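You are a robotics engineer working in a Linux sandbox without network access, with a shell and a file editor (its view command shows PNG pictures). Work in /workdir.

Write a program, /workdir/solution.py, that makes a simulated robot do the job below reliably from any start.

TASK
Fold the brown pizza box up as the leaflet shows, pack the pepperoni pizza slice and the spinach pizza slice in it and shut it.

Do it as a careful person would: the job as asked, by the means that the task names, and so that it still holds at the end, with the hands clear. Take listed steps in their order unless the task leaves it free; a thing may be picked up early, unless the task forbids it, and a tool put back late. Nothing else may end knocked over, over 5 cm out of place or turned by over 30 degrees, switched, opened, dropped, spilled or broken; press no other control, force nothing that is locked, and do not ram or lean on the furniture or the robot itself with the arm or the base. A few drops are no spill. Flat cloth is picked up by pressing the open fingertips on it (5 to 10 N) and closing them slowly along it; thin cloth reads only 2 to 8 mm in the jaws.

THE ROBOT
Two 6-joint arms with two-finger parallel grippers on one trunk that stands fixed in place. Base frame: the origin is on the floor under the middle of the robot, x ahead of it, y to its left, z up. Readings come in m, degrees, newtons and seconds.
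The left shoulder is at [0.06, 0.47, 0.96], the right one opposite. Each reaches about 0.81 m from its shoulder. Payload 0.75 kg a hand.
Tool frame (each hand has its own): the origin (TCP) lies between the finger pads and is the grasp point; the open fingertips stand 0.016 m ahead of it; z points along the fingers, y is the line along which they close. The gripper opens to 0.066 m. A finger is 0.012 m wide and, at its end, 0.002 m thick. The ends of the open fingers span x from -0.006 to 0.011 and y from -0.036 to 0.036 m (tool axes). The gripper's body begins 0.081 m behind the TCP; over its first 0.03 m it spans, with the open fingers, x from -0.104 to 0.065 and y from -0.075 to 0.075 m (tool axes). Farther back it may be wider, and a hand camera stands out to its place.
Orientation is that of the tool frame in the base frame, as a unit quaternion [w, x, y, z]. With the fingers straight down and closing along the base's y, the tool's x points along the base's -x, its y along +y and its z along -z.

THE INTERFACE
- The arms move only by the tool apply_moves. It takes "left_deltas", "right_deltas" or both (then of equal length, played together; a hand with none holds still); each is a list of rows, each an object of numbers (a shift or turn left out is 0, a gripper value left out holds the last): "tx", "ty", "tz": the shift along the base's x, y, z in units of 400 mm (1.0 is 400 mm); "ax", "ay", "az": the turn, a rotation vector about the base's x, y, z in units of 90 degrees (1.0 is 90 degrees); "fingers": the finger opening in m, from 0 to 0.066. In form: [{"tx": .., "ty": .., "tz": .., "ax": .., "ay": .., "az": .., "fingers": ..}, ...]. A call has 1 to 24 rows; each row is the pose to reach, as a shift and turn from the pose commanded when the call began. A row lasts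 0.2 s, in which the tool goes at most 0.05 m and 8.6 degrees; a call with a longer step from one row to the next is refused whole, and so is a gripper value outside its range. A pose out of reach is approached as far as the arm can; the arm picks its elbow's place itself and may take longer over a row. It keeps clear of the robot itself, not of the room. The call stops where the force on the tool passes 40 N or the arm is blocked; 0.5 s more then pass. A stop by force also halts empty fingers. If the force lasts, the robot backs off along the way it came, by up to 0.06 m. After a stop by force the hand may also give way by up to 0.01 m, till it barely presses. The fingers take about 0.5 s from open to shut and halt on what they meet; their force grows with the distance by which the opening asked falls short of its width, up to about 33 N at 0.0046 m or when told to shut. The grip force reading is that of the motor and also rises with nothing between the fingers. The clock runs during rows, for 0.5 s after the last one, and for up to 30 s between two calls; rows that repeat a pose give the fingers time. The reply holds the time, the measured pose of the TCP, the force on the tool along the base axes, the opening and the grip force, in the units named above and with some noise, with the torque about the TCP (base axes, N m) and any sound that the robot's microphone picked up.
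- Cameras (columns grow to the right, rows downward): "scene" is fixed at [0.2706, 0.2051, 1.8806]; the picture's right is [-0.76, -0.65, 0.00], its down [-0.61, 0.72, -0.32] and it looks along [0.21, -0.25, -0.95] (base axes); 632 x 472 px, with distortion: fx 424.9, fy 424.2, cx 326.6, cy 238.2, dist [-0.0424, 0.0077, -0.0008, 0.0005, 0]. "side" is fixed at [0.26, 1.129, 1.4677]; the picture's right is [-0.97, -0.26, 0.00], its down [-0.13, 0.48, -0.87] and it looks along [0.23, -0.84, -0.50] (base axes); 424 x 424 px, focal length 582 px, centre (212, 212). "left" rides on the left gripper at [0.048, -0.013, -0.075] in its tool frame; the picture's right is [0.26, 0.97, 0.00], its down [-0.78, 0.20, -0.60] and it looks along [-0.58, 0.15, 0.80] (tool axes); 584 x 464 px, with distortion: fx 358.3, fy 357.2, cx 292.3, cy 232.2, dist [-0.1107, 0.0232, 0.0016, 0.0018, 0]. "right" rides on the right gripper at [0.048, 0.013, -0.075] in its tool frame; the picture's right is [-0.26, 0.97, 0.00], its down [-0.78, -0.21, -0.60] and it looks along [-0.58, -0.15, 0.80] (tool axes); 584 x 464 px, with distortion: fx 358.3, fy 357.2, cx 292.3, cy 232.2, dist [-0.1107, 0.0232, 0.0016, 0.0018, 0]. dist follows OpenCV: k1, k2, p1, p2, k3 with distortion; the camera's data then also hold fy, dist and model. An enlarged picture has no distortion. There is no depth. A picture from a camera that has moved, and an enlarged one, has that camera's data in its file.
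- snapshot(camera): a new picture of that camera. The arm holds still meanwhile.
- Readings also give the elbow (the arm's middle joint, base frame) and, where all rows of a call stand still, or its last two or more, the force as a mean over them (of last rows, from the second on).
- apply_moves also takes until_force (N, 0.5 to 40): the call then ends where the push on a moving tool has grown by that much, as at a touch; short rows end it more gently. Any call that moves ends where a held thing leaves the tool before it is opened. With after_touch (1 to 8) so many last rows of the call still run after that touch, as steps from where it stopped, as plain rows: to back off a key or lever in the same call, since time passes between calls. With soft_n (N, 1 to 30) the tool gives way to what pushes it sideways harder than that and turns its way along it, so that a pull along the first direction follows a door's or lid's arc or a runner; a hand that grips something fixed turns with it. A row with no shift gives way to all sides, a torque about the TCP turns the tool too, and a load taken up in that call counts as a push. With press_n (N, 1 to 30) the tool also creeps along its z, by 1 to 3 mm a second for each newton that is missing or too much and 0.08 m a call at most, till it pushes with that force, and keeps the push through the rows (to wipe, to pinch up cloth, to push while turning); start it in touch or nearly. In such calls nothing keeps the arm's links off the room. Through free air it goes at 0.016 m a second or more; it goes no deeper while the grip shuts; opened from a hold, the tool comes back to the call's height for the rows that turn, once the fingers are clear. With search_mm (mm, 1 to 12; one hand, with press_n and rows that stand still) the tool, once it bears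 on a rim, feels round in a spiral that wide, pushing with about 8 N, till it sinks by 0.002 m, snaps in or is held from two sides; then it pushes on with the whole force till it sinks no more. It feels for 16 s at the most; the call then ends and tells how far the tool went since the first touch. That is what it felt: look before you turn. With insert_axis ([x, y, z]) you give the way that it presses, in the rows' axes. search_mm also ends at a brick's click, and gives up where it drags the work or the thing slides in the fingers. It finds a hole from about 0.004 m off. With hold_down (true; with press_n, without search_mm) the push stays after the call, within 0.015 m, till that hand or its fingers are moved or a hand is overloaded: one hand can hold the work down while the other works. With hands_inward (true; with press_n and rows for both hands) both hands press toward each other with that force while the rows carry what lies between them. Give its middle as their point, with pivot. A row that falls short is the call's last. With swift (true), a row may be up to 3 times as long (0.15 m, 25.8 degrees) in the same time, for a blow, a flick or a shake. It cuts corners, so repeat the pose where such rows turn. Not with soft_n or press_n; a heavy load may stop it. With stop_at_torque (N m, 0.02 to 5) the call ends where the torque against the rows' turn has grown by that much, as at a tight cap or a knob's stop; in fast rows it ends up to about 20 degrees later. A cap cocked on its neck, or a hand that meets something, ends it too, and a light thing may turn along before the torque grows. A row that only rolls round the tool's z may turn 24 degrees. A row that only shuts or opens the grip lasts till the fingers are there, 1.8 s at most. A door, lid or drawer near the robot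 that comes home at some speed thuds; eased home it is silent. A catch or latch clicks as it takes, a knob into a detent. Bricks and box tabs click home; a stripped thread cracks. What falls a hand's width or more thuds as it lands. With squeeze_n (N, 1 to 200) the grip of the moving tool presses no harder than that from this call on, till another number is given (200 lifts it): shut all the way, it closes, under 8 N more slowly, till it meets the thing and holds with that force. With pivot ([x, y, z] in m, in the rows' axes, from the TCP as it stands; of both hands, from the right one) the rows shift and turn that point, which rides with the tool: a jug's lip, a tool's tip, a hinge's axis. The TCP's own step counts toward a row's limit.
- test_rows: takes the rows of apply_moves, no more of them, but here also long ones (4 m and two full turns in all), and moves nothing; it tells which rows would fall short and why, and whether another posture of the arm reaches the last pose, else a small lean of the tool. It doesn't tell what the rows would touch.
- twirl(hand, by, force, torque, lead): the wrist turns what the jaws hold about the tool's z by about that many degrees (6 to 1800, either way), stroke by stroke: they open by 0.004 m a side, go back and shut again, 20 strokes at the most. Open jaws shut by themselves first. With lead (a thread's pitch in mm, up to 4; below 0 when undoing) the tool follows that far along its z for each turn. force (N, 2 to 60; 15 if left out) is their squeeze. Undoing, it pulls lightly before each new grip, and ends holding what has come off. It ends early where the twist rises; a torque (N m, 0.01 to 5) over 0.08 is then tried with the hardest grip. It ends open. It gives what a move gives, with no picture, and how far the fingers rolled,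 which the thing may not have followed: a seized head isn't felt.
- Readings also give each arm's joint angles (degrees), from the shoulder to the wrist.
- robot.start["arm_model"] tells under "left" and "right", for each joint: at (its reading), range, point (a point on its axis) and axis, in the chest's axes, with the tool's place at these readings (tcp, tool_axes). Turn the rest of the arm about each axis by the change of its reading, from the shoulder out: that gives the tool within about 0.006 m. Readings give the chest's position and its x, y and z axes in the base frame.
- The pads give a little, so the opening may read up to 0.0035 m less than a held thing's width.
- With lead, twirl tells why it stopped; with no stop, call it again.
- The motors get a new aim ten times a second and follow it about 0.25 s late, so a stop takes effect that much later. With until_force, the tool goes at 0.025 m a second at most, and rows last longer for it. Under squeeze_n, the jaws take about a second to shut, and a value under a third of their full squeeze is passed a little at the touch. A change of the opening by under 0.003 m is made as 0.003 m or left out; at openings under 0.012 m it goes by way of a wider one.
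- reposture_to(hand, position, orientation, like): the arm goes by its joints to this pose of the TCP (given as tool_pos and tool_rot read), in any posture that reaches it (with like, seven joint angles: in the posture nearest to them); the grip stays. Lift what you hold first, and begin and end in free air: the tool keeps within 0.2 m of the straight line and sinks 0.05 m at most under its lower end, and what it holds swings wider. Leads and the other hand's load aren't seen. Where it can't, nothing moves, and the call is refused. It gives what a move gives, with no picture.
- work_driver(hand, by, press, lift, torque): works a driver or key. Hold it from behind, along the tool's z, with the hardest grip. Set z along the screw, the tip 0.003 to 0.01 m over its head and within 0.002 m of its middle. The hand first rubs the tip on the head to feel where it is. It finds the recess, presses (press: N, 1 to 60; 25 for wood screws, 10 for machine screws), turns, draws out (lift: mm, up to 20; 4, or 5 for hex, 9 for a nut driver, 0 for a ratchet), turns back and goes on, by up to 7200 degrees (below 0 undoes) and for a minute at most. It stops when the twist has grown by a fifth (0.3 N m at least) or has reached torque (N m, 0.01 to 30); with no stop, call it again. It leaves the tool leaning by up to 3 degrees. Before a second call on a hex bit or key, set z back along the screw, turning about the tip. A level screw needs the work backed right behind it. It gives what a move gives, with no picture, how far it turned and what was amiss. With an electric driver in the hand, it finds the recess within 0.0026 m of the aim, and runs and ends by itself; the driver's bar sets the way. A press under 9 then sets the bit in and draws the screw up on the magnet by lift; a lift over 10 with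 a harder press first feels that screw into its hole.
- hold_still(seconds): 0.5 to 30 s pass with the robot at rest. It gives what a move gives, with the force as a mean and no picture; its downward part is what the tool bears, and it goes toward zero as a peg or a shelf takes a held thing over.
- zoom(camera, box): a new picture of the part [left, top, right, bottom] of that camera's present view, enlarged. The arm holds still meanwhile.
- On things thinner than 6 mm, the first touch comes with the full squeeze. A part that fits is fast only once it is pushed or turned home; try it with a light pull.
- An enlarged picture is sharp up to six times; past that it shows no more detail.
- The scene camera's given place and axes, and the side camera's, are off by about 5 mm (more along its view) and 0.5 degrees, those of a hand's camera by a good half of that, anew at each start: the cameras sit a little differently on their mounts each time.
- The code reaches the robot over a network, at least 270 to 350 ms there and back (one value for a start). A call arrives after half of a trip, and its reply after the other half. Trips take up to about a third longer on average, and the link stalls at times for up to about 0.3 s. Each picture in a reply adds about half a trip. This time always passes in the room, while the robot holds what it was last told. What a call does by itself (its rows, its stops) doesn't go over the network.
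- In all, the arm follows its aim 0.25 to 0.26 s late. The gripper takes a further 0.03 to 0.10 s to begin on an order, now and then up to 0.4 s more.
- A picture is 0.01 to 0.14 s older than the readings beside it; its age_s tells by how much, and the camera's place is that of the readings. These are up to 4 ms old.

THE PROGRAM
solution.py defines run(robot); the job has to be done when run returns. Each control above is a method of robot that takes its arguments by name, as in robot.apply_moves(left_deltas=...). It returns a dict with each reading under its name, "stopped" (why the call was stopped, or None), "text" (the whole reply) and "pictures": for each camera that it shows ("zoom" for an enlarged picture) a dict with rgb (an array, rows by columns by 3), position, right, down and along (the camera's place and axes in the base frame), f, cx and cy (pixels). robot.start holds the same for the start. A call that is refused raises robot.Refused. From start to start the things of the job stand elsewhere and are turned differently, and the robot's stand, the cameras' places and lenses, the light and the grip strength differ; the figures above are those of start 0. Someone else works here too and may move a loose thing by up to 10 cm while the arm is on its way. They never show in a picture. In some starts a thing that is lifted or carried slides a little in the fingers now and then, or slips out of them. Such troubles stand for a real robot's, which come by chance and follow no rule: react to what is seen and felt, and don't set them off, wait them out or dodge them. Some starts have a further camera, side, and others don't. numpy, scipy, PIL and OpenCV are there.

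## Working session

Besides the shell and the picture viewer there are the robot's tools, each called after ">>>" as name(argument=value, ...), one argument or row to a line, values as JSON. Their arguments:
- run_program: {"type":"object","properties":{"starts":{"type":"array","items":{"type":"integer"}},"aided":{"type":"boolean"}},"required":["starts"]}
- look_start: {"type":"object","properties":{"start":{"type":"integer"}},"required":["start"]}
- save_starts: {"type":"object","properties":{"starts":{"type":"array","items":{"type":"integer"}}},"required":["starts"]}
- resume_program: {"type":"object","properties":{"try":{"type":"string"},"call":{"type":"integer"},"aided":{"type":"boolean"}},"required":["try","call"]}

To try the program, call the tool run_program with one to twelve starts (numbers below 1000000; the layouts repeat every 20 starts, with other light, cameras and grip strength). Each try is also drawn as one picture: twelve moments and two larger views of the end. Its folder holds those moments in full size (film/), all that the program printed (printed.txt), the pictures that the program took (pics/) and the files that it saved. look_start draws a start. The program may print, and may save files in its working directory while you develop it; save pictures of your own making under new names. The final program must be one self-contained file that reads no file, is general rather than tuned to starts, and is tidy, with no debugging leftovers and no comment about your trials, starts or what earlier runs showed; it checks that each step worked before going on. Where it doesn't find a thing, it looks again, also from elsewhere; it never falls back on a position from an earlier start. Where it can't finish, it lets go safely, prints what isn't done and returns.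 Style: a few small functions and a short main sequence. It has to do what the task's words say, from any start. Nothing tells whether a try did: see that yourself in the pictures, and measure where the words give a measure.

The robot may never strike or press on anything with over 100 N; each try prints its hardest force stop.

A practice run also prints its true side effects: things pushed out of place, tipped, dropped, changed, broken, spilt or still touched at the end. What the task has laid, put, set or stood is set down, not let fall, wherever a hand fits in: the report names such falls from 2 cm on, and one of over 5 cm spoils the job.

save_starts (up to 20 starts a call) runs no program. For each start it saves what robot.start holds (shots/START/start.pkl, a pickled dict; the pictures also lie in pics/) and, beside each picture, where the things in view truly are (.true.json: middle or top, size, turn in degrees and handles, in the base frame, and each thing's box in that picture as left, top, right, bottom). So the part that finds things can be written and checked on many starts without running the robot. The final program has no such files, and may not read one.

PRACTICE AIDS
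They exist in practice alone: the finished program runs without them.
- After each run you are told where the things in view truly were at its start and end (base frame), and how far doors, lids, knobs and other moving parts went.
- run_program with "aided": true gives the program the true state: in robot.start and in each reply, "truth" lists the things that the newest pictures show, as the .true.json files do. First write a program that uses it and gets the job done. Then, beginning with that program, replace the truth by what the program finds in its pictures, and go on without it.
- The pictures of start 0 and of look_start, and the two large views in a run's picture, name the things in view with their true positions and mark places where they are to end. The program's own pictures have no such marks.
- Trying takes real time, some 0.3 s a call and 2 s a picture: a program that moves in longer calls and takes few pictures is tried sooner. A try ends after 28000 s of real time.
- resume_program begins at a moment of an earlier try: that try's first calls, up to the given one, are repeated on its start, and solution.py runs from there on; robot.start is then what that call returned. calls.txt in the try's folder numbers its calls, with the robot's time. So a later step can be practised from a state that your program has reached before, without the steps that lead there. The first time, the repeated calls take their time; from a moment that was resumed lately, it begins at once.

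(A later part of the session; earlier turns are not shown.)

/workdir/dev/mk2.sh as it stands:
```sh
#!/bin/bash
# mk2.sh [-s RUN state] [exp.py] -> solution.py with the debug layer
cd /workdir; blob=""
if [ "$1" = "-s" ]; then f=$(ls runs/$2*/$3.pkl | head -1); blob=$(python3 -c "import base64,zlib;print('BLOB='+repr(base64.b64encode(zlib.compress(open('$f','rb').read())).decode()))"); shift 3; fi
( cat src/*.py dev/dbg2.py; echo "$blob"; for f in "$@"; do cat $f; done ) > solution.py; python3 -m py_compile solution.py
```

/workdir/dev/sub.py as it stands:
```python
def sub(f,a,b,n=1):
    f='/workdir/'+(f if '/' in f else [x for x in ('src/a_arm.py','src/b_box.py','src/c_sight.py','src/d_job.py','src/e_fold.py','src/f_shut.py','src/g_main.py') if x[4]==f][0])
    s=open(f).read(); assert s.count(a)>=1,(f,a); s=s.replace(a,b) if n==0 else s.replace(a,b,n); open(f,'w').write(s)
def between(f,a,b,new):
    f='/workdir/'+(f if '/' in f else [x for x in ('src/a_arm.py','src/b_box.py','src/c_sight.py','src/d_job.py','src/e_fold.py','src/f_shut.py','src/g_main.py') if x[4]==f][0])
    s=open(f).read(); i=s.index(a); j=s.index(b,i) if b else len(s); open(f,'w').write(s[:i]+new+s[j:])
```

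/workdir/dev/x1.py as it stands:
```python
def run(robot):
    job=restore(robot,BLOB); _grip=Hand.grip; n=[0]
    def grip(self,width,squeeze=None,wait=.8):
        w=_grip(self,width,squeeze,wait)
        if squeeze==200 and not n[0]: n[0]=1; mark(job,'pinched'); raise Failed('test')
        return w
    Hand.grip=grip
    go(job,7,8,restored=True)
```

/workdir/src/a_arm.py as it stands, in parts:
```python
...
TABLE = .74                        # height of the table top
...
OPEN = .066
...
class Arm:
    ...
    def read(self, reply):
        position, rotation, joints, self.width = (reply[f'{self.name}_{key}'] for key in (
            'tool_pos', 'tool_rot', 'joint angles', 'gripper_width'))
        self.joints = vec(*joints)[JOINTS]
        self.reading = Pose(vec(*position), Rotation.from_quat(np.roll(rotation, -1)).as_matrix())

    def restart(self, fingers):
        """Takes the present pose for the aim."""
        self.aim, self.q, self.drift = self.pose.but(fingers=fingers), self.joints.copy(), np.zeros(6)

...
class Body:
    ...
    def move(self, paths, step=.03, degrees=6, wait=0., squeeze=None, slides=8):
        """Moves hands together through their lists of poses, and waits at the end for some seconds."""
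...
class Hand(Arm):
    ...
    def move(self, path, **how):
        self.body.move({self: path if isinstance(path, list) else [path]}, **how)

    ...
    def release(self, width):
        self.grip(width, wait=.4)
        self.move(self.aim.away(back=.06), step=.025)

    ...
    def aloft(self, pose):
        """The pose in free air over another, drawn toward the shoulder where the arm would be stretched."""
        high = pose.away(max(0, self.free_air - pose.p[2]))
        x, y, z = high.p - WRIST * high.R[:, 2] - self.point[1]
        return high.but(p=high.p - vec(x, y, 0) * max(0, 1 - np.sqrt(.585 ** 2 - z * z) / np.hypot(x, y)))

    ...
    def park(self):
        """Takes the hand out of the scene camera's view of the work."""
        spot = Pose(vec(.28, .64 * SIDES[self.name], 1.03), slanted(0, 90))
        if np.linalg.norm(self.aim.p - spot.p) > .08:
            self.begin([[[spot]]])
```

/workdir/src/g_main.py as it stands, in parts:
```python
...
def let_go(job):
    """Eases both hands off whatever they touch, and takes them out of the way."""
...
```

```bash
cd /workdir; grep -v -E "confirm|SAVED|TEXT|^truth|^chest" runs/082*/log.txt | cut -c1-170 | head -50
```

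```text
== 7 roll_front
[1]   look (0.391,0.079,-187) 0.98 d=[-3.4 -4.5] -0.5 
[10] risen: fw=77 iw=3 lbe=87 lfe=88 ls=83 rbe=88 rfe=90 rs=83 wt=64 ([0.394, 0.084], -187, 0) l[-1  1 -2]F[-3  4 16]w45 r[ 4 -4  2]F[ -7 -11   3]w65
[29] rolled [ 0.7 -2.7  1.4]: fw=89 iw=54 lfe=90 ls=90 rs=90 wt=97 ([0.394, 0.084], -187, 0) l[-1  1 -2]F[-2  2 16]w45 r[-3  1 -3]F[-1  3  1]w27
STOP 30 stopped in row 3 (right hand): the held thing left the tool; the commanded pose is now the measured one
[33] pinched: iw=66 wt=94 ([0.394, 0.084], -187, 0) l[-1  1 -2]F[ 5 -3 20]w45 r[-1  5  3]F[ 6 10  8]w20
roll_front: test
[34] MISS:  ([0.394, 0.084], -187, 0) l[-1  1 -2]F[ 5 -3 20]w45 r[-1  5  3]F[ 6 10  8]w20
HEARD 43 ['heard: thud']
[44]   look (0.347,0.056,-188) 0.02 d=[286.  580.3] -178.1 
[45]   look (0.233,0.043,-181) 0.20 d=[162.7 572.7] -173.0 
[46]   look (0.551,-0.164,-108) 0.16 d=[480.6 366.5] -100.5 
roll_front: the box is not to be seen
[47] MISS:  ([0.07, -0.53], -8, 175) 
[49]   look (0.383,0.080,-189) 0.01 d=[312.6 610.1] 179.2 
[50]   look (0.232,0.033,-181) 0.21 d=[162.4 563.3] -173.0 
[51]   look (0.537,-0.172,-111) 0.10 d=[467.  357.8] -102.6 
roll_front: the box is not to be seen
[52] MISS:  ([0.07, -0.53], -8, 175) 
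[54]   look (0.393,0.080,-187) 0.02 d=[323.2 610.1] -178.9 
[55]   look (0.232,0.034,-181) 0.20 d=[162.4 563.6] -172.9 
[56]   look (0.540,-0.172,-109) 0.11 d=[469.7 358.2] -101.2 
roll_front: the box is not to be seen
[57] MISS:  ([0.07, -0.53], -8, 175) 
FAILED the box is not to be seen
[59] failed:  ([0.07, -0.53], -8, 175) 
```

```bash
cd /workdir; python3 - <<'E'
exec(open('/workdir/dev/sub.py').read())
between('g','def let_go','def attempt','''def let_go(job):
    """Opens the hands and takes them out of the way; one that holds the box down goes last."""
    for hand in sorted(job.body.hands, key=lambda hand: -hand.aim.push[2]):
        hand.restart(OPEN)
        with suppress(Failed):
            if hand.aim.p[2] < TABLE + .25:
                hand.release(OPEN)
                hand.move(hand.aloft(hand.aim))
    with suppress(Failed):
        job.park()


''')
E
dev/mk2.sh -s 078_start27 s7 dev/x1.py
```

```text
(no output)
```

>>> resume_program(
  try="078_start27",
  call=349,
  aided=true,
)

```text
start 27: the program ran to its end; ended at 948 s after 134 calls; force stops 3, the hardest at 40 N; side effects: none; picture: runs/083_start27/film.png
truly, at the start (base frame, m): brown pizza box middle [0.487, 0.235, 0.741], turned 170.0 degrees; pepperoni pizza slice middle [0.524, -0.237, 0.763], turned -94.0 degrees; brown pizza box inside top [0.487, 0.233, 0.743], turned 170.0 degrees; spinach pizza slice middle [0.658, -0.254, 0.763], turned -101.0 degrees; brown pizza box right back ear middle [0.352, 0.137, 0.741], turned to 0.0 degrees (shut 90.0, open 0.0); brown pizza box right side middle [0.373, 0.255, 0.741], turned to 0.0 degrees (shut 90.0, open 0.0); brown pizza box back wall middle [0.466, 0.116, 0.741], turned to -0.0 degrees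 (shut 90.0, open 0.0); brown pizza box right lid wing middle [0.34, 0.017, 0.741], turned to 0.0 degrees (shut 90.0, open 0.0); brown pizza box right front ear middle [0.395, 0.375, 0.741], turned to -0.0 degrees (shut 90.0, open 0.0); brown pizza box lid middle [0.445, 0.002, 0.741], turned to 0.0 degrees (shut 90.0, open 0.0); brown pizza box front wall middle [0.508, 0.353, 0.741], turned to -0.0 degrees (shut 90.0, open 0.0); brown pizza box left back ear middle [0.579, 0.096, 0.741], turned to 0.0 degrees (shut 90.0, open 0.0); brown pizza box left side middle [0.601, 0.214, 0.741], turned to 0.0 degrees (shut 90.0, open 0.0); brown pizza box wall top middle [0.513, 0.38, 0.741], turned to -0.0 degrees (shut 90.0, open 0.0); brown pizza box inner wall middle [0.518, 0.407, 0.741], turned to 0.0 degrees (shut 90.0, open 0.0); brown pizza box left lid wing middle [0.549, -0.02, 0.741], turned to 0.0 degrees (shut 90.0, open 0.0)
truly, at the end (base frame, m): brown pizza box middle [0.398, 0.095, 0.741], turned -7.0 degrees; pepperoni pizza slice middle [0.524, -0.237, 0.763], turned -94.0 degrees; brown pizza box inside top [0.398, 0.097, 0.743], turned -7.0 degrees; spinach pizza slice middle [0.658, -0.254, 0.763], turned -101.0 degrees; brown pizza box lid flap middle [0.437, 0.44, 0.742], turned to 0.1 degrees (shut 90.0, open 0.0); brown pizza box left lid wing middle [0.32, 0.345, 0.742], turned to 0.7 degrees (shut 90.0, open 0.0); brown pizza box lid middle [0.425, 0.33, 0.741], turned to -0.0 degrees (shut 90.0, open 0.0)
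truly, parts that move: brown pizza box right back ear turns from 90 (shut) to 0 (open) degrees: 0 at the start, 0 to 90.1 on the way, 79.6 at the end; brown pizza box right side turns from 90 (shut) to 0 (open) degrees: 0 at the start, 0 to 91.7 on the way, 82 at the end; brown pizza box back wall turns from 90 (shut) to 0 (open) degrees: -0 at the start, -0.1 to 0.1 on the way, -0 at the end; brown pizza box right lid wing turns from 90 (shut) to 0 (open) degrees: 0 at the start, 0 to 0.5 on the way, 0.5 at the end; brown pizza box right front ear turns from 90 (shut) to 0 (open) degrees: -0 at the start, -0 to 101.8 on the way, 88.8 at the end; brown pizza box lid turns from 90 (shut) to 0 (open) degrees: 0 at the start, -0.1 to 0.1 on the way, -0 at the end; brown pizza box front wall turns from 90 (shut) to 0 (open) degrees: -0 at the start, -0 to 91 on the way, 51.2 at the end; brown pizza box left back ear turns from 90 (shut) to 0 (open) degrees: 0 at the start, 0 to 88.4 on the way, 82.5 at the end
```

```bash
cd /workdir; grep -v -E "SAVED|TEXT|^truth|^chest" runs/083*/log.txt | cut -c1-170 | head -50
```

```text
== 7 roll_front
[1]   look (0.391,0.079,-187) 0.98 d=[-3.4 -4.5] -0.5 
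[4]   confirm (0.391,0.079,-188) 0.97 d=[-3.5 -4.8] -0.5 
[10] risen: fw=77 iw=3 lbe=87 lfe=88 ls=83 rbe=89 rfe=90 rs=83 wt=64 ([0.394, 0.084], -187, 0) l[-1  1 -2]F[-1  1 17]w45 r[ 3 -4  1]F[ -7 -10   4]w65
[29] rolled [ 0.6 -2.4 -2.2]: fw=89 iw=53 lfe=90 ls=90 rs=90 wt=98 ([0.394, 0.084], -187, 0) l[-1  1 -2]F[ 0  0 16]w45 r[-2  0  0]F[ -9 -10   6]w26
[32] pinched: iw=64 wt=95 ([0.394, 0.084], -187, 0) l[-1  1 -2]F[ 0  2 16]w45 r[-1  5  4]F[-6 -7  5]w20
roll_front: test
[33] MISS:  ([0.394, 0.084], -187, 0) l[-1  1 -2]F[ 0  2 16]w45 r[-1  5  4]F[-6 -7  5]w20
[43]   look (0.386,0.081,-188) 0.77 d=[-2.5 -5.4] -0.5 
[46]   confirm (0.386,0.080,-188) 0.73 d=[-2.7 -6.1] -0.6 
[52] risen: fw=51 iw=34 lbe=83 ls=83 rbe=80 rs=82 wt=57 ([0.389, 0.086], -187, 0) l[ 0  0 -2]F[ 2 -2 14]w45 r[1 1 0]F[-7 -9  2]w66
STOP 59 stopped in row 1 (right hand): the force on the tool passed its limit at 40 N (the readings are from after the stop); the commanded pose is now the measured one
roll_front: a move was stopped: stopped in row 1 (right hand): the force on the tool passed its limit at 40 N (the readings are from after the stop); the commanded pose i
[60] MISS: fw=69 ([0.39, 0.087], -186, 0) l[ 0  0 -1]F[-1  3  5]w45 r[ 4  5 17]F[2 2 5]w66
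[70]   look (0.387,0.092,-187) 0.75 d=[-2.3 -5.7] -0.7 
[73]   confirm (0.386,0.092,-187) 0.63 d=[-2.8 -6. ] -0.9 
[81]   look (0.390,0.077,-188) 0.75 d=[-2.9 -5.5] -0.7 
[84]   confirm (0.390,0.076,-188) 0.71 d=[-3.2 -6.2] -0.9 
[90] risen: fw=51 ([0.393, 0.081], -187, 0) l[-1  0 -2]F[ 2 -1 17]w45 r[2 0 2]F[-8 -9  2]w66
STOP 96 stopped in row 2 (right hand): the force on the tool passed its limit at 40 N (the readings are from after the stop); the commanded pose is now the measured one
roll_front: a move was stopped: stopped in row 2 (right hand): the force on the tool passed its limit at 40 N (the readings are from after the stop); the commanded pose i
[97] MISS: fw=57 ([0.394, 0.083], -187, 0) l[ 0  1 -1]F[-2  1  5]w45 r[ 4 -4 12]F[5 4 6]w66
[107]   look (0.391,0.082,-187) 0.75 d=[-3.3 -5.5] -1.0 
[110]   confirm (0.391,0.082,-187) 0.70 d=[-3.3 -6.2] -1.0 
[116] risen: fw=51 ([0.394, 0.088], -186, 0) l[-2  1 -2]F[-3  3 18]w45 r[2 0 1]F[-8 -9  1]w66
STOP 122 stopped in row 2 (right hand): the force on the tool passed its limit at 40 N (the readings are from after the stop); the commanded pose is now the measured one
roll_front: a move was stopped: stopped in row 2 (right hand): the force on the tool passed its limit at 40 N (the readings are from after the stop); the commanded pose i
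[123] MISS: fw=65 ([0.394, 0.088], -186, 0) l[-2  1 -2]F[-2  2  6]w45 r[ 3  2 16]F[2 2 5]w66
FAILED a move was stopped: stopped in row 2 (right hand): the force on the tool passed its limit at 40 N (the readings are from after the stop); the commanded pose is now
[133] failed:  ([0.398, 0.095], -187, 0) 
```

```bash
cd /workdir && ls && wc -l src/*.py dev/*.py && cat dev/mk2.sh dev/full.py dev/S.sh dev/r.sh
```

```text
__pycache__
dev
pics
runs
shots
solution.py
src
start0
   340 src/a_arm.py
   115 src/b_box.py
   177 src/c_sight.py
   123 src/d_job.py
   285 src/e_fold.py
   157 src/f_shut.py
    43 src/g_main.py
    37 dev/an1.py
    15 dev/an10.py
    11 dev/an11.py
    20 dev/an12.py
    31 dev/an13.py
    15 dev/an14.py
     7 dev/an15.py
    30 dev/an16.py
    15 dev/an17.py
    14 dev/an18.py
    21 dev/an19.py
    23 dev/an2.py
    11 dev/an20.py
    20 dev/an3.py
    35 dev/an4.py
     9 dev/an5.py
    17 dev/an6.py
    20 dev/an7.py
    16 dev/an8.py
    25 dev/an9.py
    56 dev/box.py
    32 dev/dbg.py
    89 dev/dbg2.py
    12 dev/e1.py
    12 dev/e10.py
    12 dev/e11.py
     9 dev/e12.py
    22 dev/e13.py
    16 dev/e14.py
     9 dev/e15.py
     3 dev/e16.py
    20 dev/e17.py
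    21 dev/e18.py
    13 dev/e19.py
    14 dev/e2.py
     6 dev/e20.py
    24 dev/e21.py
    47 dev/e22.py
     8 dev/e23.py
    33 dev/e24.py
    34 dev/e25.py
     5 dev/e26.py
    48 dev/e27.py
    23 dev/e28.py
     7 dev/e29.py
     8 dev/e3.py
     4 dev/e30.py
    11 dev/e31.py
    18 dev/e32.py
     3 dev/e33.py
    14 dev/e4.py
    26 dev/e5.py
    15 dev/e6.py
    27 dev/e7.py
    28 dev/e8.py
    10 dev/e9.py
    31 dev/flat.py
     5 dev/fm.py
     1 dev/full.py
   196 dev/job.py
   207 dev/lib.py
   133 dev/lib1.py
    59 dev/mc.py
    37 dev/mock.py
    41 dev/mock2.py
    11 dev/mockeyes.py
    17 dev/mont.py
    13 dev/off.py
    29 dev/off2.py
     7 dev/s12.py
     6 dev/sub.py
     8 dev/x1.py
  3172 total
#!/bin/bash
# mk2.sh [-s RUN state] [exp.py] -> solution.py with the debug layer
cd /workdir; blob=""
if [ "$1" = "-s" ]; then f=$(ls runs/$2*/$3.pkl | head -1); blob=$(python3 -c "import base64,zlib;print('BLOB='+repr(base64.b64encode(zlib.compress(open('$f','rb').read())).decode()))"); shift 3; fi
( cat src/*.py dev/dbg2.py; echo "$blob"; for f in "$@"; do cat $f; done ) > solution.py; python3 -m py_compile solution.py
def run(robot): go(Job(robot))
#!/bin/bash
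# S.sh RUN : trouble lines of all starts
cd /workdir; for d in runs/$1*; do echo "## $(basename $d) $(cat $d/printed.txt 2>/dev/null | tail -3 | cut -c1-200)"; [ -f $d/log.txt ] && awk '/^==/{s=$0} /^[a-z_]+: |FAILED|MISS|Traceback/||(/^STOP/&&!/held thing left/)||(/^STOP/&&s~/pack|side|ear|wing|flap/){if(s!=p)print s; p=s; print "   " substr($0,1,190)} /home:|end:/{print "   " substr($0,1,150)}' $d/log.txt; done
#!/bin/bash
# r.sh RUN first last [extra files] : build a resume program from saved state s<first>
cd /workdir; run=$(basename $(ls -d runs/$1* | head -1)); a=$2; b=$3; shift 3
echo "def run(robot):
    job=restore(robot,BLOB); globals().get('_job',[]).append(job); go(job,$a,$b,restored=True)" > /tmp/res.py
dev/mk2.sh -s $run s$a "$@" /tmp/res.py; grep -h "SAVED s$a " runs/$run/log.txt; grep -c . runs/$run/calls.txt; tail -1 runs/$run/log.txt | cut -c1-10
```

```bash
cd /workdir && cat src/a_arm.py src/b_box.py
```

```text
"""Folds the pizza box, packs the two slices in it and shuts it."""
import re
from contextlib import suppress
from dataclasses import dataclass, field, replace

import cv2
import numpy as np
from scipy.ndimage import gaussian_filter, map_coordinates
from scipy.optimize import least_squares
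from scipy.spatial.transform import Rotation

TABLE = .74                        # height of the table top
TIP = .016                         # the fingertips stand this far ahead of the TCP
WRIST = .2                         # and the wrist this far behind it
OPEN = .066
SET = 4                            # seconds that a crease needs to set
UP = np.array([0., 0, 1])
SIDES = {'left': 1, 'right': -1}
FLIPS = 1, -1                      # a hand can do most things either way round


class Failed(Exception):
    """A step that did not work."""


# ---------------------------------------------------------------- geometry (metres and degrees)

def vec(*values):
    return np.array(values, float)


def turn(rotation_vector):
    return cv2.Rodrigues(np.radians(np.array(rotation_vector, float)))[0]


def turn_z(angle):
    return turn([0, 0, angle])


def angle_of(R):
    return np.degrees(Rotation.from_matrix(R).as_rotvec())


def frame(z, y):
    """The tool's axes, from the way that the fingers point and the line along which they close."""
    z = z / np.linalg.norm(z)
    y = y - z * (y @ z)
    y = y / np.linalg.norm(y)
    return np.c_[np.cross(y, z), y, z]


def slanted(bearing, steep, roll=0):
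    """Fingers that point down toward a bearing; unrolled, they are side by side."""
    return turn_z(bearing) @ turn([0, 90 + steep, 0]) @ turn_z(roll)


@dataclass(frozen=True)
class Pose:
    """An aim for a hand: the TCP, the tool's axes, the opening (None keeps it) and the force to lean on with."""
    p: np.ndarray
    R: np.ndarray
    fingers: float = None
    push: np.ndarray = field(default_factory=lambda: np.zeros(3))

    def but(self, **changes):
        return replace(self, **changes)

    def away(self, up=0., back=0.):
        return Pose(self.p + up * UP - back * self.R[:, 2], self.R, self.fingers)

    def toward(self, other, share):
        return Pose(self.p + share * (other.p - self.p), turn(share * angle_of(other.R @ self.R.T)) @ self.R,
                    other.fingers, self.push + share * (other.push - self.push))

    def steps_to(self, other, step, degrees):
        return int(np.ceil(max(np.linalg.norm(other.p - self.p) / step, np.linalg.norm(other.push - self.push) / 3,
                               np.linalg.norm(angle_of(other.R @ self.R.T)) / degrees, .01)))


def tips_at(point, R, fingers=None, side=0):
    """The pose that has the tip of one finger (side -1 or 1), or the middle between the tips, at a point."""
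    return Pose(point - R @ vec(0, side * (fingers or 0) / 2, TIP), R, fingers)


# ---------------------------------------------------------------- the arms

JOINTS = [0, 1, 3, 4, 5, 6]
STIFFNESS = vec(72, 220, 170, 60, 65, 12)      # N m per radian
SAG = vec(0, 2.3, 1.7, 2, 1, 0)                # degrees for each metre of the hand's lever
LAG = vec([.12, .15, .35, .2, .22, .15], [0, 1.4, .35, .5, .6, 0])    # friction: degrees, and more by the lever
# How far off the readings may be: joints (degrees), shoulder (mm, degrees), camera mount (mm, degrees).
FLAWS = vec(1.2, .8, .8, 2.5, 2.5, 2.5, 12, 12, 4, .5, .5, 3, 3, 3, .4, .4, .4)
HULL = vec(*[(x, y, z) for z in (-.081, -.111) for x, w in ((.02, .075), (-.02, .075), (-.104, .025)) for y in (w, -w)],
           (.062, 0, -.065), (.035, 0, -.2), (-.035, 0, -.2), (0, .035, -.2), (0, -.035, -.2))
TRUNK = vec([-1, -1, 0], [.184, 1, .839])


class Arm:
    """One arm: where its hand truly is, and what to tell the soft joints so that it comes to a pose."""

    def __init__(self, name, start):
        model = start['arm_model'][name]
        self.name, self.flaws = name, np.zeros(len(FLAWS))
        self.axis, self.point, self.zero, self.range = (vec(*model[key])[JOINTS] for key in ('axis', 'point', 'at', 'range'))
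        self.axis /= np.linalg.norm(self.axis, axis=1)[:, None]
        self.point += start['chest position']
        self.tool = vec(*model['tcp']) + start['chest position'], Rotation.from_matrix(vec(*model['tool_axes']).T).as_matrix()
        self.read(start)
        self.sent = self.reading
        self.restart(self.width)

    def read(self, reply):
        position, rotation, joints, self.width = (reply[f'{self.name}_{key}'] for key in (
            'tool_pos', 'tool_rot', 'joint angles', 'gripper_width'))
        self.joints = vec(*joints)[JOINTS]
        self.reading = Pose(vec(*position), Rotation.from_quat(np.roll(rotation, -1)).as_matrix())

    def restart(self, fingers):
        """Takes the present pose for the aim."""
        self.aim, self.q, self.drift = self.pose.but(fingers=fingers), self.joints.copy(), np.zeros(6)

    @property
    def pose(self):
        p, R, _ = self.true(self.joints)
        return Pose(p + self.reading.p - self.chain(self.joints)[0], R)

    def chain(self, q):
        """The TCP, the tool's axes and their change per degree of each joint, as the robot reckons them."""
        R, t, axes, points = np.eye(3), np.zeros(3), [], []
        for axis, point, angle in zip(self.axis, self.point, q - self.zero):
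            axes.append(R @ axis)
            points.append(R @ point + t)
            Q = turn(axis * angle)
            t, R = t + R @ (point - Q @ point), R @ Q
        p = R @ self.tool[0] + t
        return p, R @ self.tool[1], np.c_[np.radians(np.cross(axes, p - points)), axes].T

    def true(self, q):
        p, R, J = self.chain(q + self.flaws[:6])
        Q, shoulder = turn([*self.flaws[9:11], 0]), self.point[1]
        return shoulder + Q @ (p - shoulder) + self.flaws[6:9] / 1000, Q @ R, J

    def solve(self, pose, q):
        """The joint angles near q for a pose, or None where it is out of reach."""
        weight, (low, high) = vec(1, 1, 1, .003, .003, .003), self.range.T
        for _ in range(30):
            p, R, J = self.true(q)
            miss, J = np.r_[pose.p - p, angle_of(pose.R @ R.T)] * weight, J * weight[:, None]
            if np.linalg.norm(miss) < 1e-4:
                break
            step = np.linalg.solve(J.T @ J + 2e-8 * np.eye(6), J.T @ miss)
            q = np.clip(q + step * min(1, 20 / abs(step).max()), low, high)
        return q if np.linalg.norm(miss) < .003 else None

    def command(self, pose):
        """The pose to send, allowing for the joints' offsets, sag and friction and for the push that is wanted."""
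        q = self.solve(pose, self.q)
        if q is None:
            raise Failed(f'the {self.name} hand does not reach {pose.p.round(2)}')
        self.drift, self.q = np.clip(self.drift + (q - self.q) / .15, -1, 1), q
        J = np.degrees(self.chain(q)[2][:3])
        lead = SAG * J[2] + (LAG[0] + LAG[1] * abs(J[2])) * self.drift + np.degrees(J.T @ pose.push / STIFFNESS)
        return Pose(*self.chain(np.clip(q + lead, *self.range.T))[:2], pose.fingers)

    def halted(self):
        """The command that a stop leaves: it holds the arm where it is, against its weight."""
        return Pose(*self.chain(self.joints + SAG * np.degrees(self.chain(self.joints)[2][2]))[:2])

    def shortfall(self):
        """The force that would take the hand the rest of the way to its aim."""
        J = np.degrees(self.chain(self.q)[2][:3])
        return np.linalg.solve(J / STIFFNESS @ J.T, self.aim.p - self.pose.p)

    def seeds(self, pose):
        """Joint angles that come near a pose, with the wrist bent either way."""
        q, wrist = np.r_[0, 30, 80, 0, 0, 0.], pose.p - WRIST * pose.R[:, 2]
        for _ in range(12):
            p, R, J = self.true(q)
            lever = J[:3, :3] - np.radians(np.cross(J[3:, :3].T, WRIST * R[:, 2])).T
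            q[:3] = np.clip(q[:3] + np.clip(np.linalg.solve(lever, wrist - p + WRIST * R[:, 2]), -20, 20), *self.range[:3].T)
        _, R, J = self.true(q)
        axes = frame(J[3:, 3], J[3:, 4])
        twist, bend, roll = Rotation.from_matrix(axes.T @ pose.R @ R.T @ axes).as_euler('ZYZ', degrees=True)
        return [np.r_[q[:3], twist, bend, roll], np.r_[q[:3], twist % 360 - 180, -bend, roll % 360 - 180]]

    def posture(self, path, obstacles):
        """How well the arm can follow a path, and the joint angles to begin it with (None if it cannot)."""
        poses, best = path[:1], (-np.inf, None)
        for a, b in zip(path, path[1:]):
            n = a.steps_to(b, .04, 8)
            poses += [a.toward(b, (i + 1) / n) for i in range(n)]
        body = np.vstack([pose.p + HULL @ pose.R.T for pose in poses])
        if any(((body > low) & (body < high)).all(1).any() for low, high in obstacles):
            return best
        for seed in self.seeds(poses[0]):
            track = [seed]
            for pose in poses:
                track.append(self.solve(pose, track[-1]))
                if track[-1] is None:
                    break
            else:
                track = vec(*track[1:])
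                room = np.minimum(track - self.range[:, 0], self.range[:, 1] - track).min(0) / [10, 3, 3, 12, 6, 12]
                calm = 25 / (1 + abs(np.diff(track, axis=0, prepend=track[:1])).max())
                score = min(room.min(), calm, abs(track[:, 4]).min() / 8 - 1, 2) - abs(track[0] - self.q).sum() / 2000
                best = max(best, (score, track[0]), key=lambda option: option[0])
        return best

    def row(self, pose):
        values = np.r_[(pose.p - self.sent.p) / .4, angle_of(pose.R @ self.sent.R.T) / 90]
        row = dict(zip(('tx', 'ty', 'tz', 'ax', 'ay', 'az'), values.tolist()))
        return row if pose.fingers is None else row | {'fingers': float(np.clip(pose.fingers, 0, OPEN))}


class Body:
    """The link to the robot, and what its two hands have in common."""

    def __init__(self, robot):
        self.robot, self.heard = robot, ''
        self.hands = Hand('left', self), Hand('right', self)
        self.obstacles = [TRUNK]

    def ask(self, control, **arguments):
        try:
            return getattr(self.robot, control)(**arguments)
        except self.robot.Refused as refusal:
            raise Failed(f'the robot refused {control}: {refusal}')

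    def call(self, control, sent, **arguments):
        """Runs a control that leaves the hands with these commands, unless it is stopped; tells why it was."""
        reply = self.ask(control, **arguments)
        stop = reply['stopped'] or ' '.join(re.findall('.*out of reach.*', reply['text']))
        for hand in self.hands:
            hand.read(reply)
            hand.sent = hand.halted() if stop else sent.get(hand, hand.sent)
        self.heard += ' '.join(re.findall('heard:.*', reply['text']))
        return stop

    def move(self, paths, step=.03, degrees=6, wait=0., squeeze=None, slides=8):
        """Moves hands together through their lists of poses, and waits at the end for some seconds."""
        rows = []
        for aims in zip(*paths.values()):
            legs = [(hand, hand.aim, aim) for hand, aim in zip(paths, aims)]
            n = max(old.steps_to(new, step, degrees) for _, old, new in legs)
            rows += [{hand: hand.command(old.toward(new, (i + 1) / n)) for hand, old, new in legs} for i in range(n)]
            for hand, old, new in legs:
                hand.aim = new.but(fingers=old.fingers) if new.fingers is None else new
        self.play(rows + rows[-1:] * round(wait / .2), {'squeeze_n': squeeze} if squeeze else {}, slides)

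    def follow(self, paths, force):
        """Keeps hands to their paths against a load, leaning on it as hard as is needed, up to this force."""
        pushes = {hand: hand.aim.push for hand in paths}
        for aims in zip(*paths.values()):
            for _ in range(3):
                self.move({hand: [aim.but(push=pushes[hand])] for hand, aim in zip(paths, aims)}, step=.005)
                for hand in paths:
                    push = pushes[hand] + .7 * hand.shortfall()
                    pushes[hand] = push * force / max(force, np.linalg.norm(push))
                if all(np.linalg.norm(hand.aim.p - hand.pose.p) < .003 for hand in paths):
                    break

    def play(self, rows, options, slides):
        """Sends rows of poses. Card that slides in the fingers stops a call and slackens both arms: so often, it goes on."""
        idle = {}
        while rows:
            last, part = {hand: hand.sent for hand in rows[0] | idle}, []
            while rows and len(part) < 24:
                row = idle | rows[0]
                n = max(last[hand].steps_to(row[hand], .047, 8.2) for hand in row)
                last = {hand: last[hand].toward(row[hand], 1 / n) for hand in row}
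                part.append(last)
                rows = rows[n == 1:]
            commands = {hand: hand.sent.but(fingers=None) for hand in self.hands} | last
            deltas = {f'{hand.name}_deltas': [hand.row(row[hand]) for row in part] for hand in last}
            stop = self.call('apply_moves', commands, **deltas, **options)
            if stop and ('held thing' not in stop or not slides):
                raise Failed(f'a move was stopped: {stop}')
            if stop:
                idle, slides, rows = commands, slides - 1, part[int(re.search(r'\d+', stop)[0]) - 1:] + rows


class Hand(Arm):
    """Moves one arm along paths of true poses."""

    def __init__(self, name, body):
        super().__init__(name, body.robot.start)
        self.body, self.free_air = body, TABLE + .15

    def move(self, path, **how):
        self.body.move({self: path if isinstance(path, list) else [path]}, **how)

    def grip(self, width, squeeze=None, wait=.8):
        """Sets the fingers where the hand is, and gives the opening that they come to."""
        self.move(self.aim.but(fingers=width), squeeze=squeeze, wait=wait)
        return self.width

    def pinch(self, squeeze):
        if not .001 < self.grip(0, squeeze, wait=1.2) < .015:
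            raise Failed(f'the {self.name} hand missed the card')

    def bend(self, path, **how):
        """Takes the pinched card along a path, and holds it there till its crease has set."""
        self.move(path, wait=SET, **how)
        if self.width < .001:
            raise Failed(f'the {self.name} hand has lost the card')

    def release(self, width):
        self.grip(width, wait=.4)
        self.move(self.aim.away(back=.06), step=.025)

    def lift(self):
        self.move([self.aim.away(), self.aim.away(.07)], step=.025)

    def aloft(self, pose):
        """The pose in free air over another, drawn toward the shoulder where the arm would be stretched."""
        high = pose.away(max(0, self.free_air - pose.p[2]))
        x, y, z = high.p - WRIST * high.R[:, 2] - self.point[1]
        return high.but(p=high.p - vec(x, y, 0) * max(0, 1 - np.sqrt(.585 ** 2 - z * z) / np.hypot(x, y)))

    def begin(self, ways):
        """Of several ways to do a thing, each a list of paths, takes the one that suits the arm and goes above its start."""
        postures = [self.posture(sum(way, [self.aloft(way[0][0])]), self.body.obstacles) for way in ways]
        (_, q), way = max(zip(postures, ways), key=lambda option: option[0][0])
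        if q is None:
            raise Failed(f'the {self.name} hand has no way to {way[0][0].p.round(2)}')
        if self.aim.p[2] < self.free_air - .01:
            self.move(self.aloft(self.aim))
        p, R, _ = self.chain(q)
        stop = self.body.call('reposture_to', {self: Pose(p, R)}, hand=self.name, position=p.tolist(), like=np.insert(q, 2, 0).tolist(),
                              orientation=np.roll(Rotation.from_matrix(R).as_quat(), 1).tolist())
        if stop:
            raise Failed(f'the {self.name} arm was stopped on its way: {stop}')
        self.aim, self.q, self.drift = self.aloft(way[0][0]).but(fingers=self.aim.fingers), q, np.sign(q - self.q)
        return way

    def park(self):
        """Takes the hand out of the scene camera's view of the work."""
        spot = Pose(vec(.28, .64 * SIDES[self.name], 1.03), slanted(0, 90))
        if np.linalg.norm(self.aim.p - spot.p) > .08:
            self.begin([[[spot]]])


# ---------------------------------------------------------------- the things

def mirrored(half):
    return half + [(-x, y) for x, y in half[::-1]]


def blank_panels():
    """The blank in mm, from the middle of its base, y toward the front wall: parent, hinge (point, axis), outline."""
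    panels = {
        'base': (None, None, mirrored([(91.5, -96.7), (91.5, 96.5)])),
        'front wall': ('base', (0, 96.5, 1, 0), mirrored([(92.9, 96.5), (92.9, 144.6)])),
        'wall top': ('front wall', (0, 144.6, 1, 0), mirrored([(88.5, 144.6), (88.5, 151.4)])),
        'inner wall': ('wall top', (0, 151.4, 1, 0), mirrored([(88.5, 151.4), (85.1, 196.7)])),
        'back wall': ('base', (0, -96.7, -1, 0), mirrored([(91.5, -144.8), (91.5, -96.7)])),
        'lid': ('back wall', (0, -144.8, -1, 0), mirrored([(87.3, -327.5), (87.3, -144.8)])),
        'flap': ('lid', (0, -327.5, -1, 0), mirrored([(69.8, -367.3), (81.6, -327.5)])),
    }
    for side, k in SIDES.items():
        for name, parent, (x, y, ax, ay), corners in (
                ('side', 'base', (91.5, 0, 0, -1), [(91.5, -93.4), (139.6, -93.4), (139.6, 93.4), (91.5, 93.4)]),
                ('front ear', f'{side} side', (0, 93.4, 1, 0),
                 [(95.1, 93.4), (137.4, 93.4), (137.4, 132.6), (127.4, 152.3), (95.1, 152.3)]),
                ('back ear', f'{side} side', (0, -93.4, -1, 0),
                 [(95.1, -148.7), (127.2, -148.7), (137.3, -129.3), (137.3, -93.4), (95.1, -93.4)]),
                ('wing', 'lid', (87.3, 0, 0, -1),
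                 [(87.3, -321.7), (126.6, -305.7), (126.6, -195.5), (119, -180), (110.7, -167), (96.7, -154.4), (87.3, -151.5)]),
                ('tab', 'inner wall', (0, 0, 0, 0), [(67.7, 196.7), (65.3, 199.7), (35, 199.7), (32.7, 196.7)])):
            panels[f'{side} {name}'] = parent, (k * x, y, ax, k * ay), [(k * u, v) for u, v in corners]
    return panels


PANELS = blank_panels()
CARD = 3                           # mm
SLABS = {name: vec(*[(x, y, z) for z in (CARD / 2, -CARD / 2) for x, y in panel[2]]) / 1000 for name, panel in PANELS.items()}
SLICE = vec(.1, .052, .022)
CHEESE = vec(*[(x, y, 0) for x, y in mirrored([(45.5, -21.5), (45.5, 21.5)])]) / 1000
BOARD = TABLE + .012


@dataclass(frozen=True)
class Thing:
    """Something that lies level: its middle and how it is turned."""
    x: float
    y: float
    yaw: float
    z: float = TABLE
    folds: dict = field(default_factory=dict)
    swing: float = 0.              # of a lid: 0 is flat, 180 is shut

    def at(self, x, y, yaw):
        return replace(self, x=x, y=y, yaw=yaw)

    def bent(self, folds):
        return replace(self, folds=self.folds | folds)

    def point(self, x=0., y=0., z=0.):
        """The place of a point that is given in mm in the thing's own axes."""
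        return vec(self.x, self.y, self.z) + turn_z(self.yaw) @ vec(x, y, z) / 1000

    def off(self, other):
        """How far, at most, its main part lies from that of another."""
        return np.hypot(self.x - other.x, self.y - other.y) + .1 * np.radians(abs(self.yaw - other.yaw))


class Slice(Thing):
    def solids(self):
        return [self.point(z=SLICE[2] * 1000) + CHEESE @ turn_z(self.yaw).T]

    @staticmethod
    def tint(r, g, b):
        """Higher on the cheese than on the rim of sauce round it."""
        return np.clip(np.log(g / r), -1.1, -.3)


class Box(Thing):
    def angle(self, panel):
        """How far a panel is folded; the back wall and the lid share the swing."""
        wall = min(89., .68 * self.swing)
        return self.folds.get(panel, {'back wall': wall, 'lid': self.swing - wall}.get(panel, 0.))

    def place(self, panel):
        """The turn and the shift that take a panel from its place in the flat blank to where it is."""
        parent, hinge, _ = PANELS[panel]
        if parent is None:
            return turn_z(self.yaw), self.point(z=CARD / 2)
        R, t = self.place(parent)
        Q, pivot = turn(vec(*hinge[2:], 0) * self.angle(panel)), vec(*hinge[:2], 0) / 1000
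        return R @ Q, t + R @ (pivot - Q @ pivot)

    def on(self, panel, x, y, z=0.):
        """The place of a point of a panel, given in mm as in the flat blank."""
        R, t = self.place(panel)
        return t + R @ vec(x, y, z) / 1000

    def hold(self, panel, angle, xy, along, flip):
        """Fingers on the two faces of a panel that is folded this far; their tips are at xy and point along."""
        box = self.bent({panel: angle})
        R = box.place(panel)[0]
        return tips_at(box.on(panel, *xy), frame(R @ vec(*along, 0), flip * R[:, 2]))

    def facing(self, bearing, steep, roll=0):
        return slanted(self.yaw + bearing, steep, roll)

    def swung(self, swing):
        return replace(self, swing=swing)

    def solids(self):
        return [t + SLABS[panel] @ R.T for panel in PANELS for R, t in [self.place(panel)]]

    @staticmethod
    def tint(r, g, b):
        """Higher on brown card than on the table and the floor."""
        return np.log(r * r / (g * b))
```

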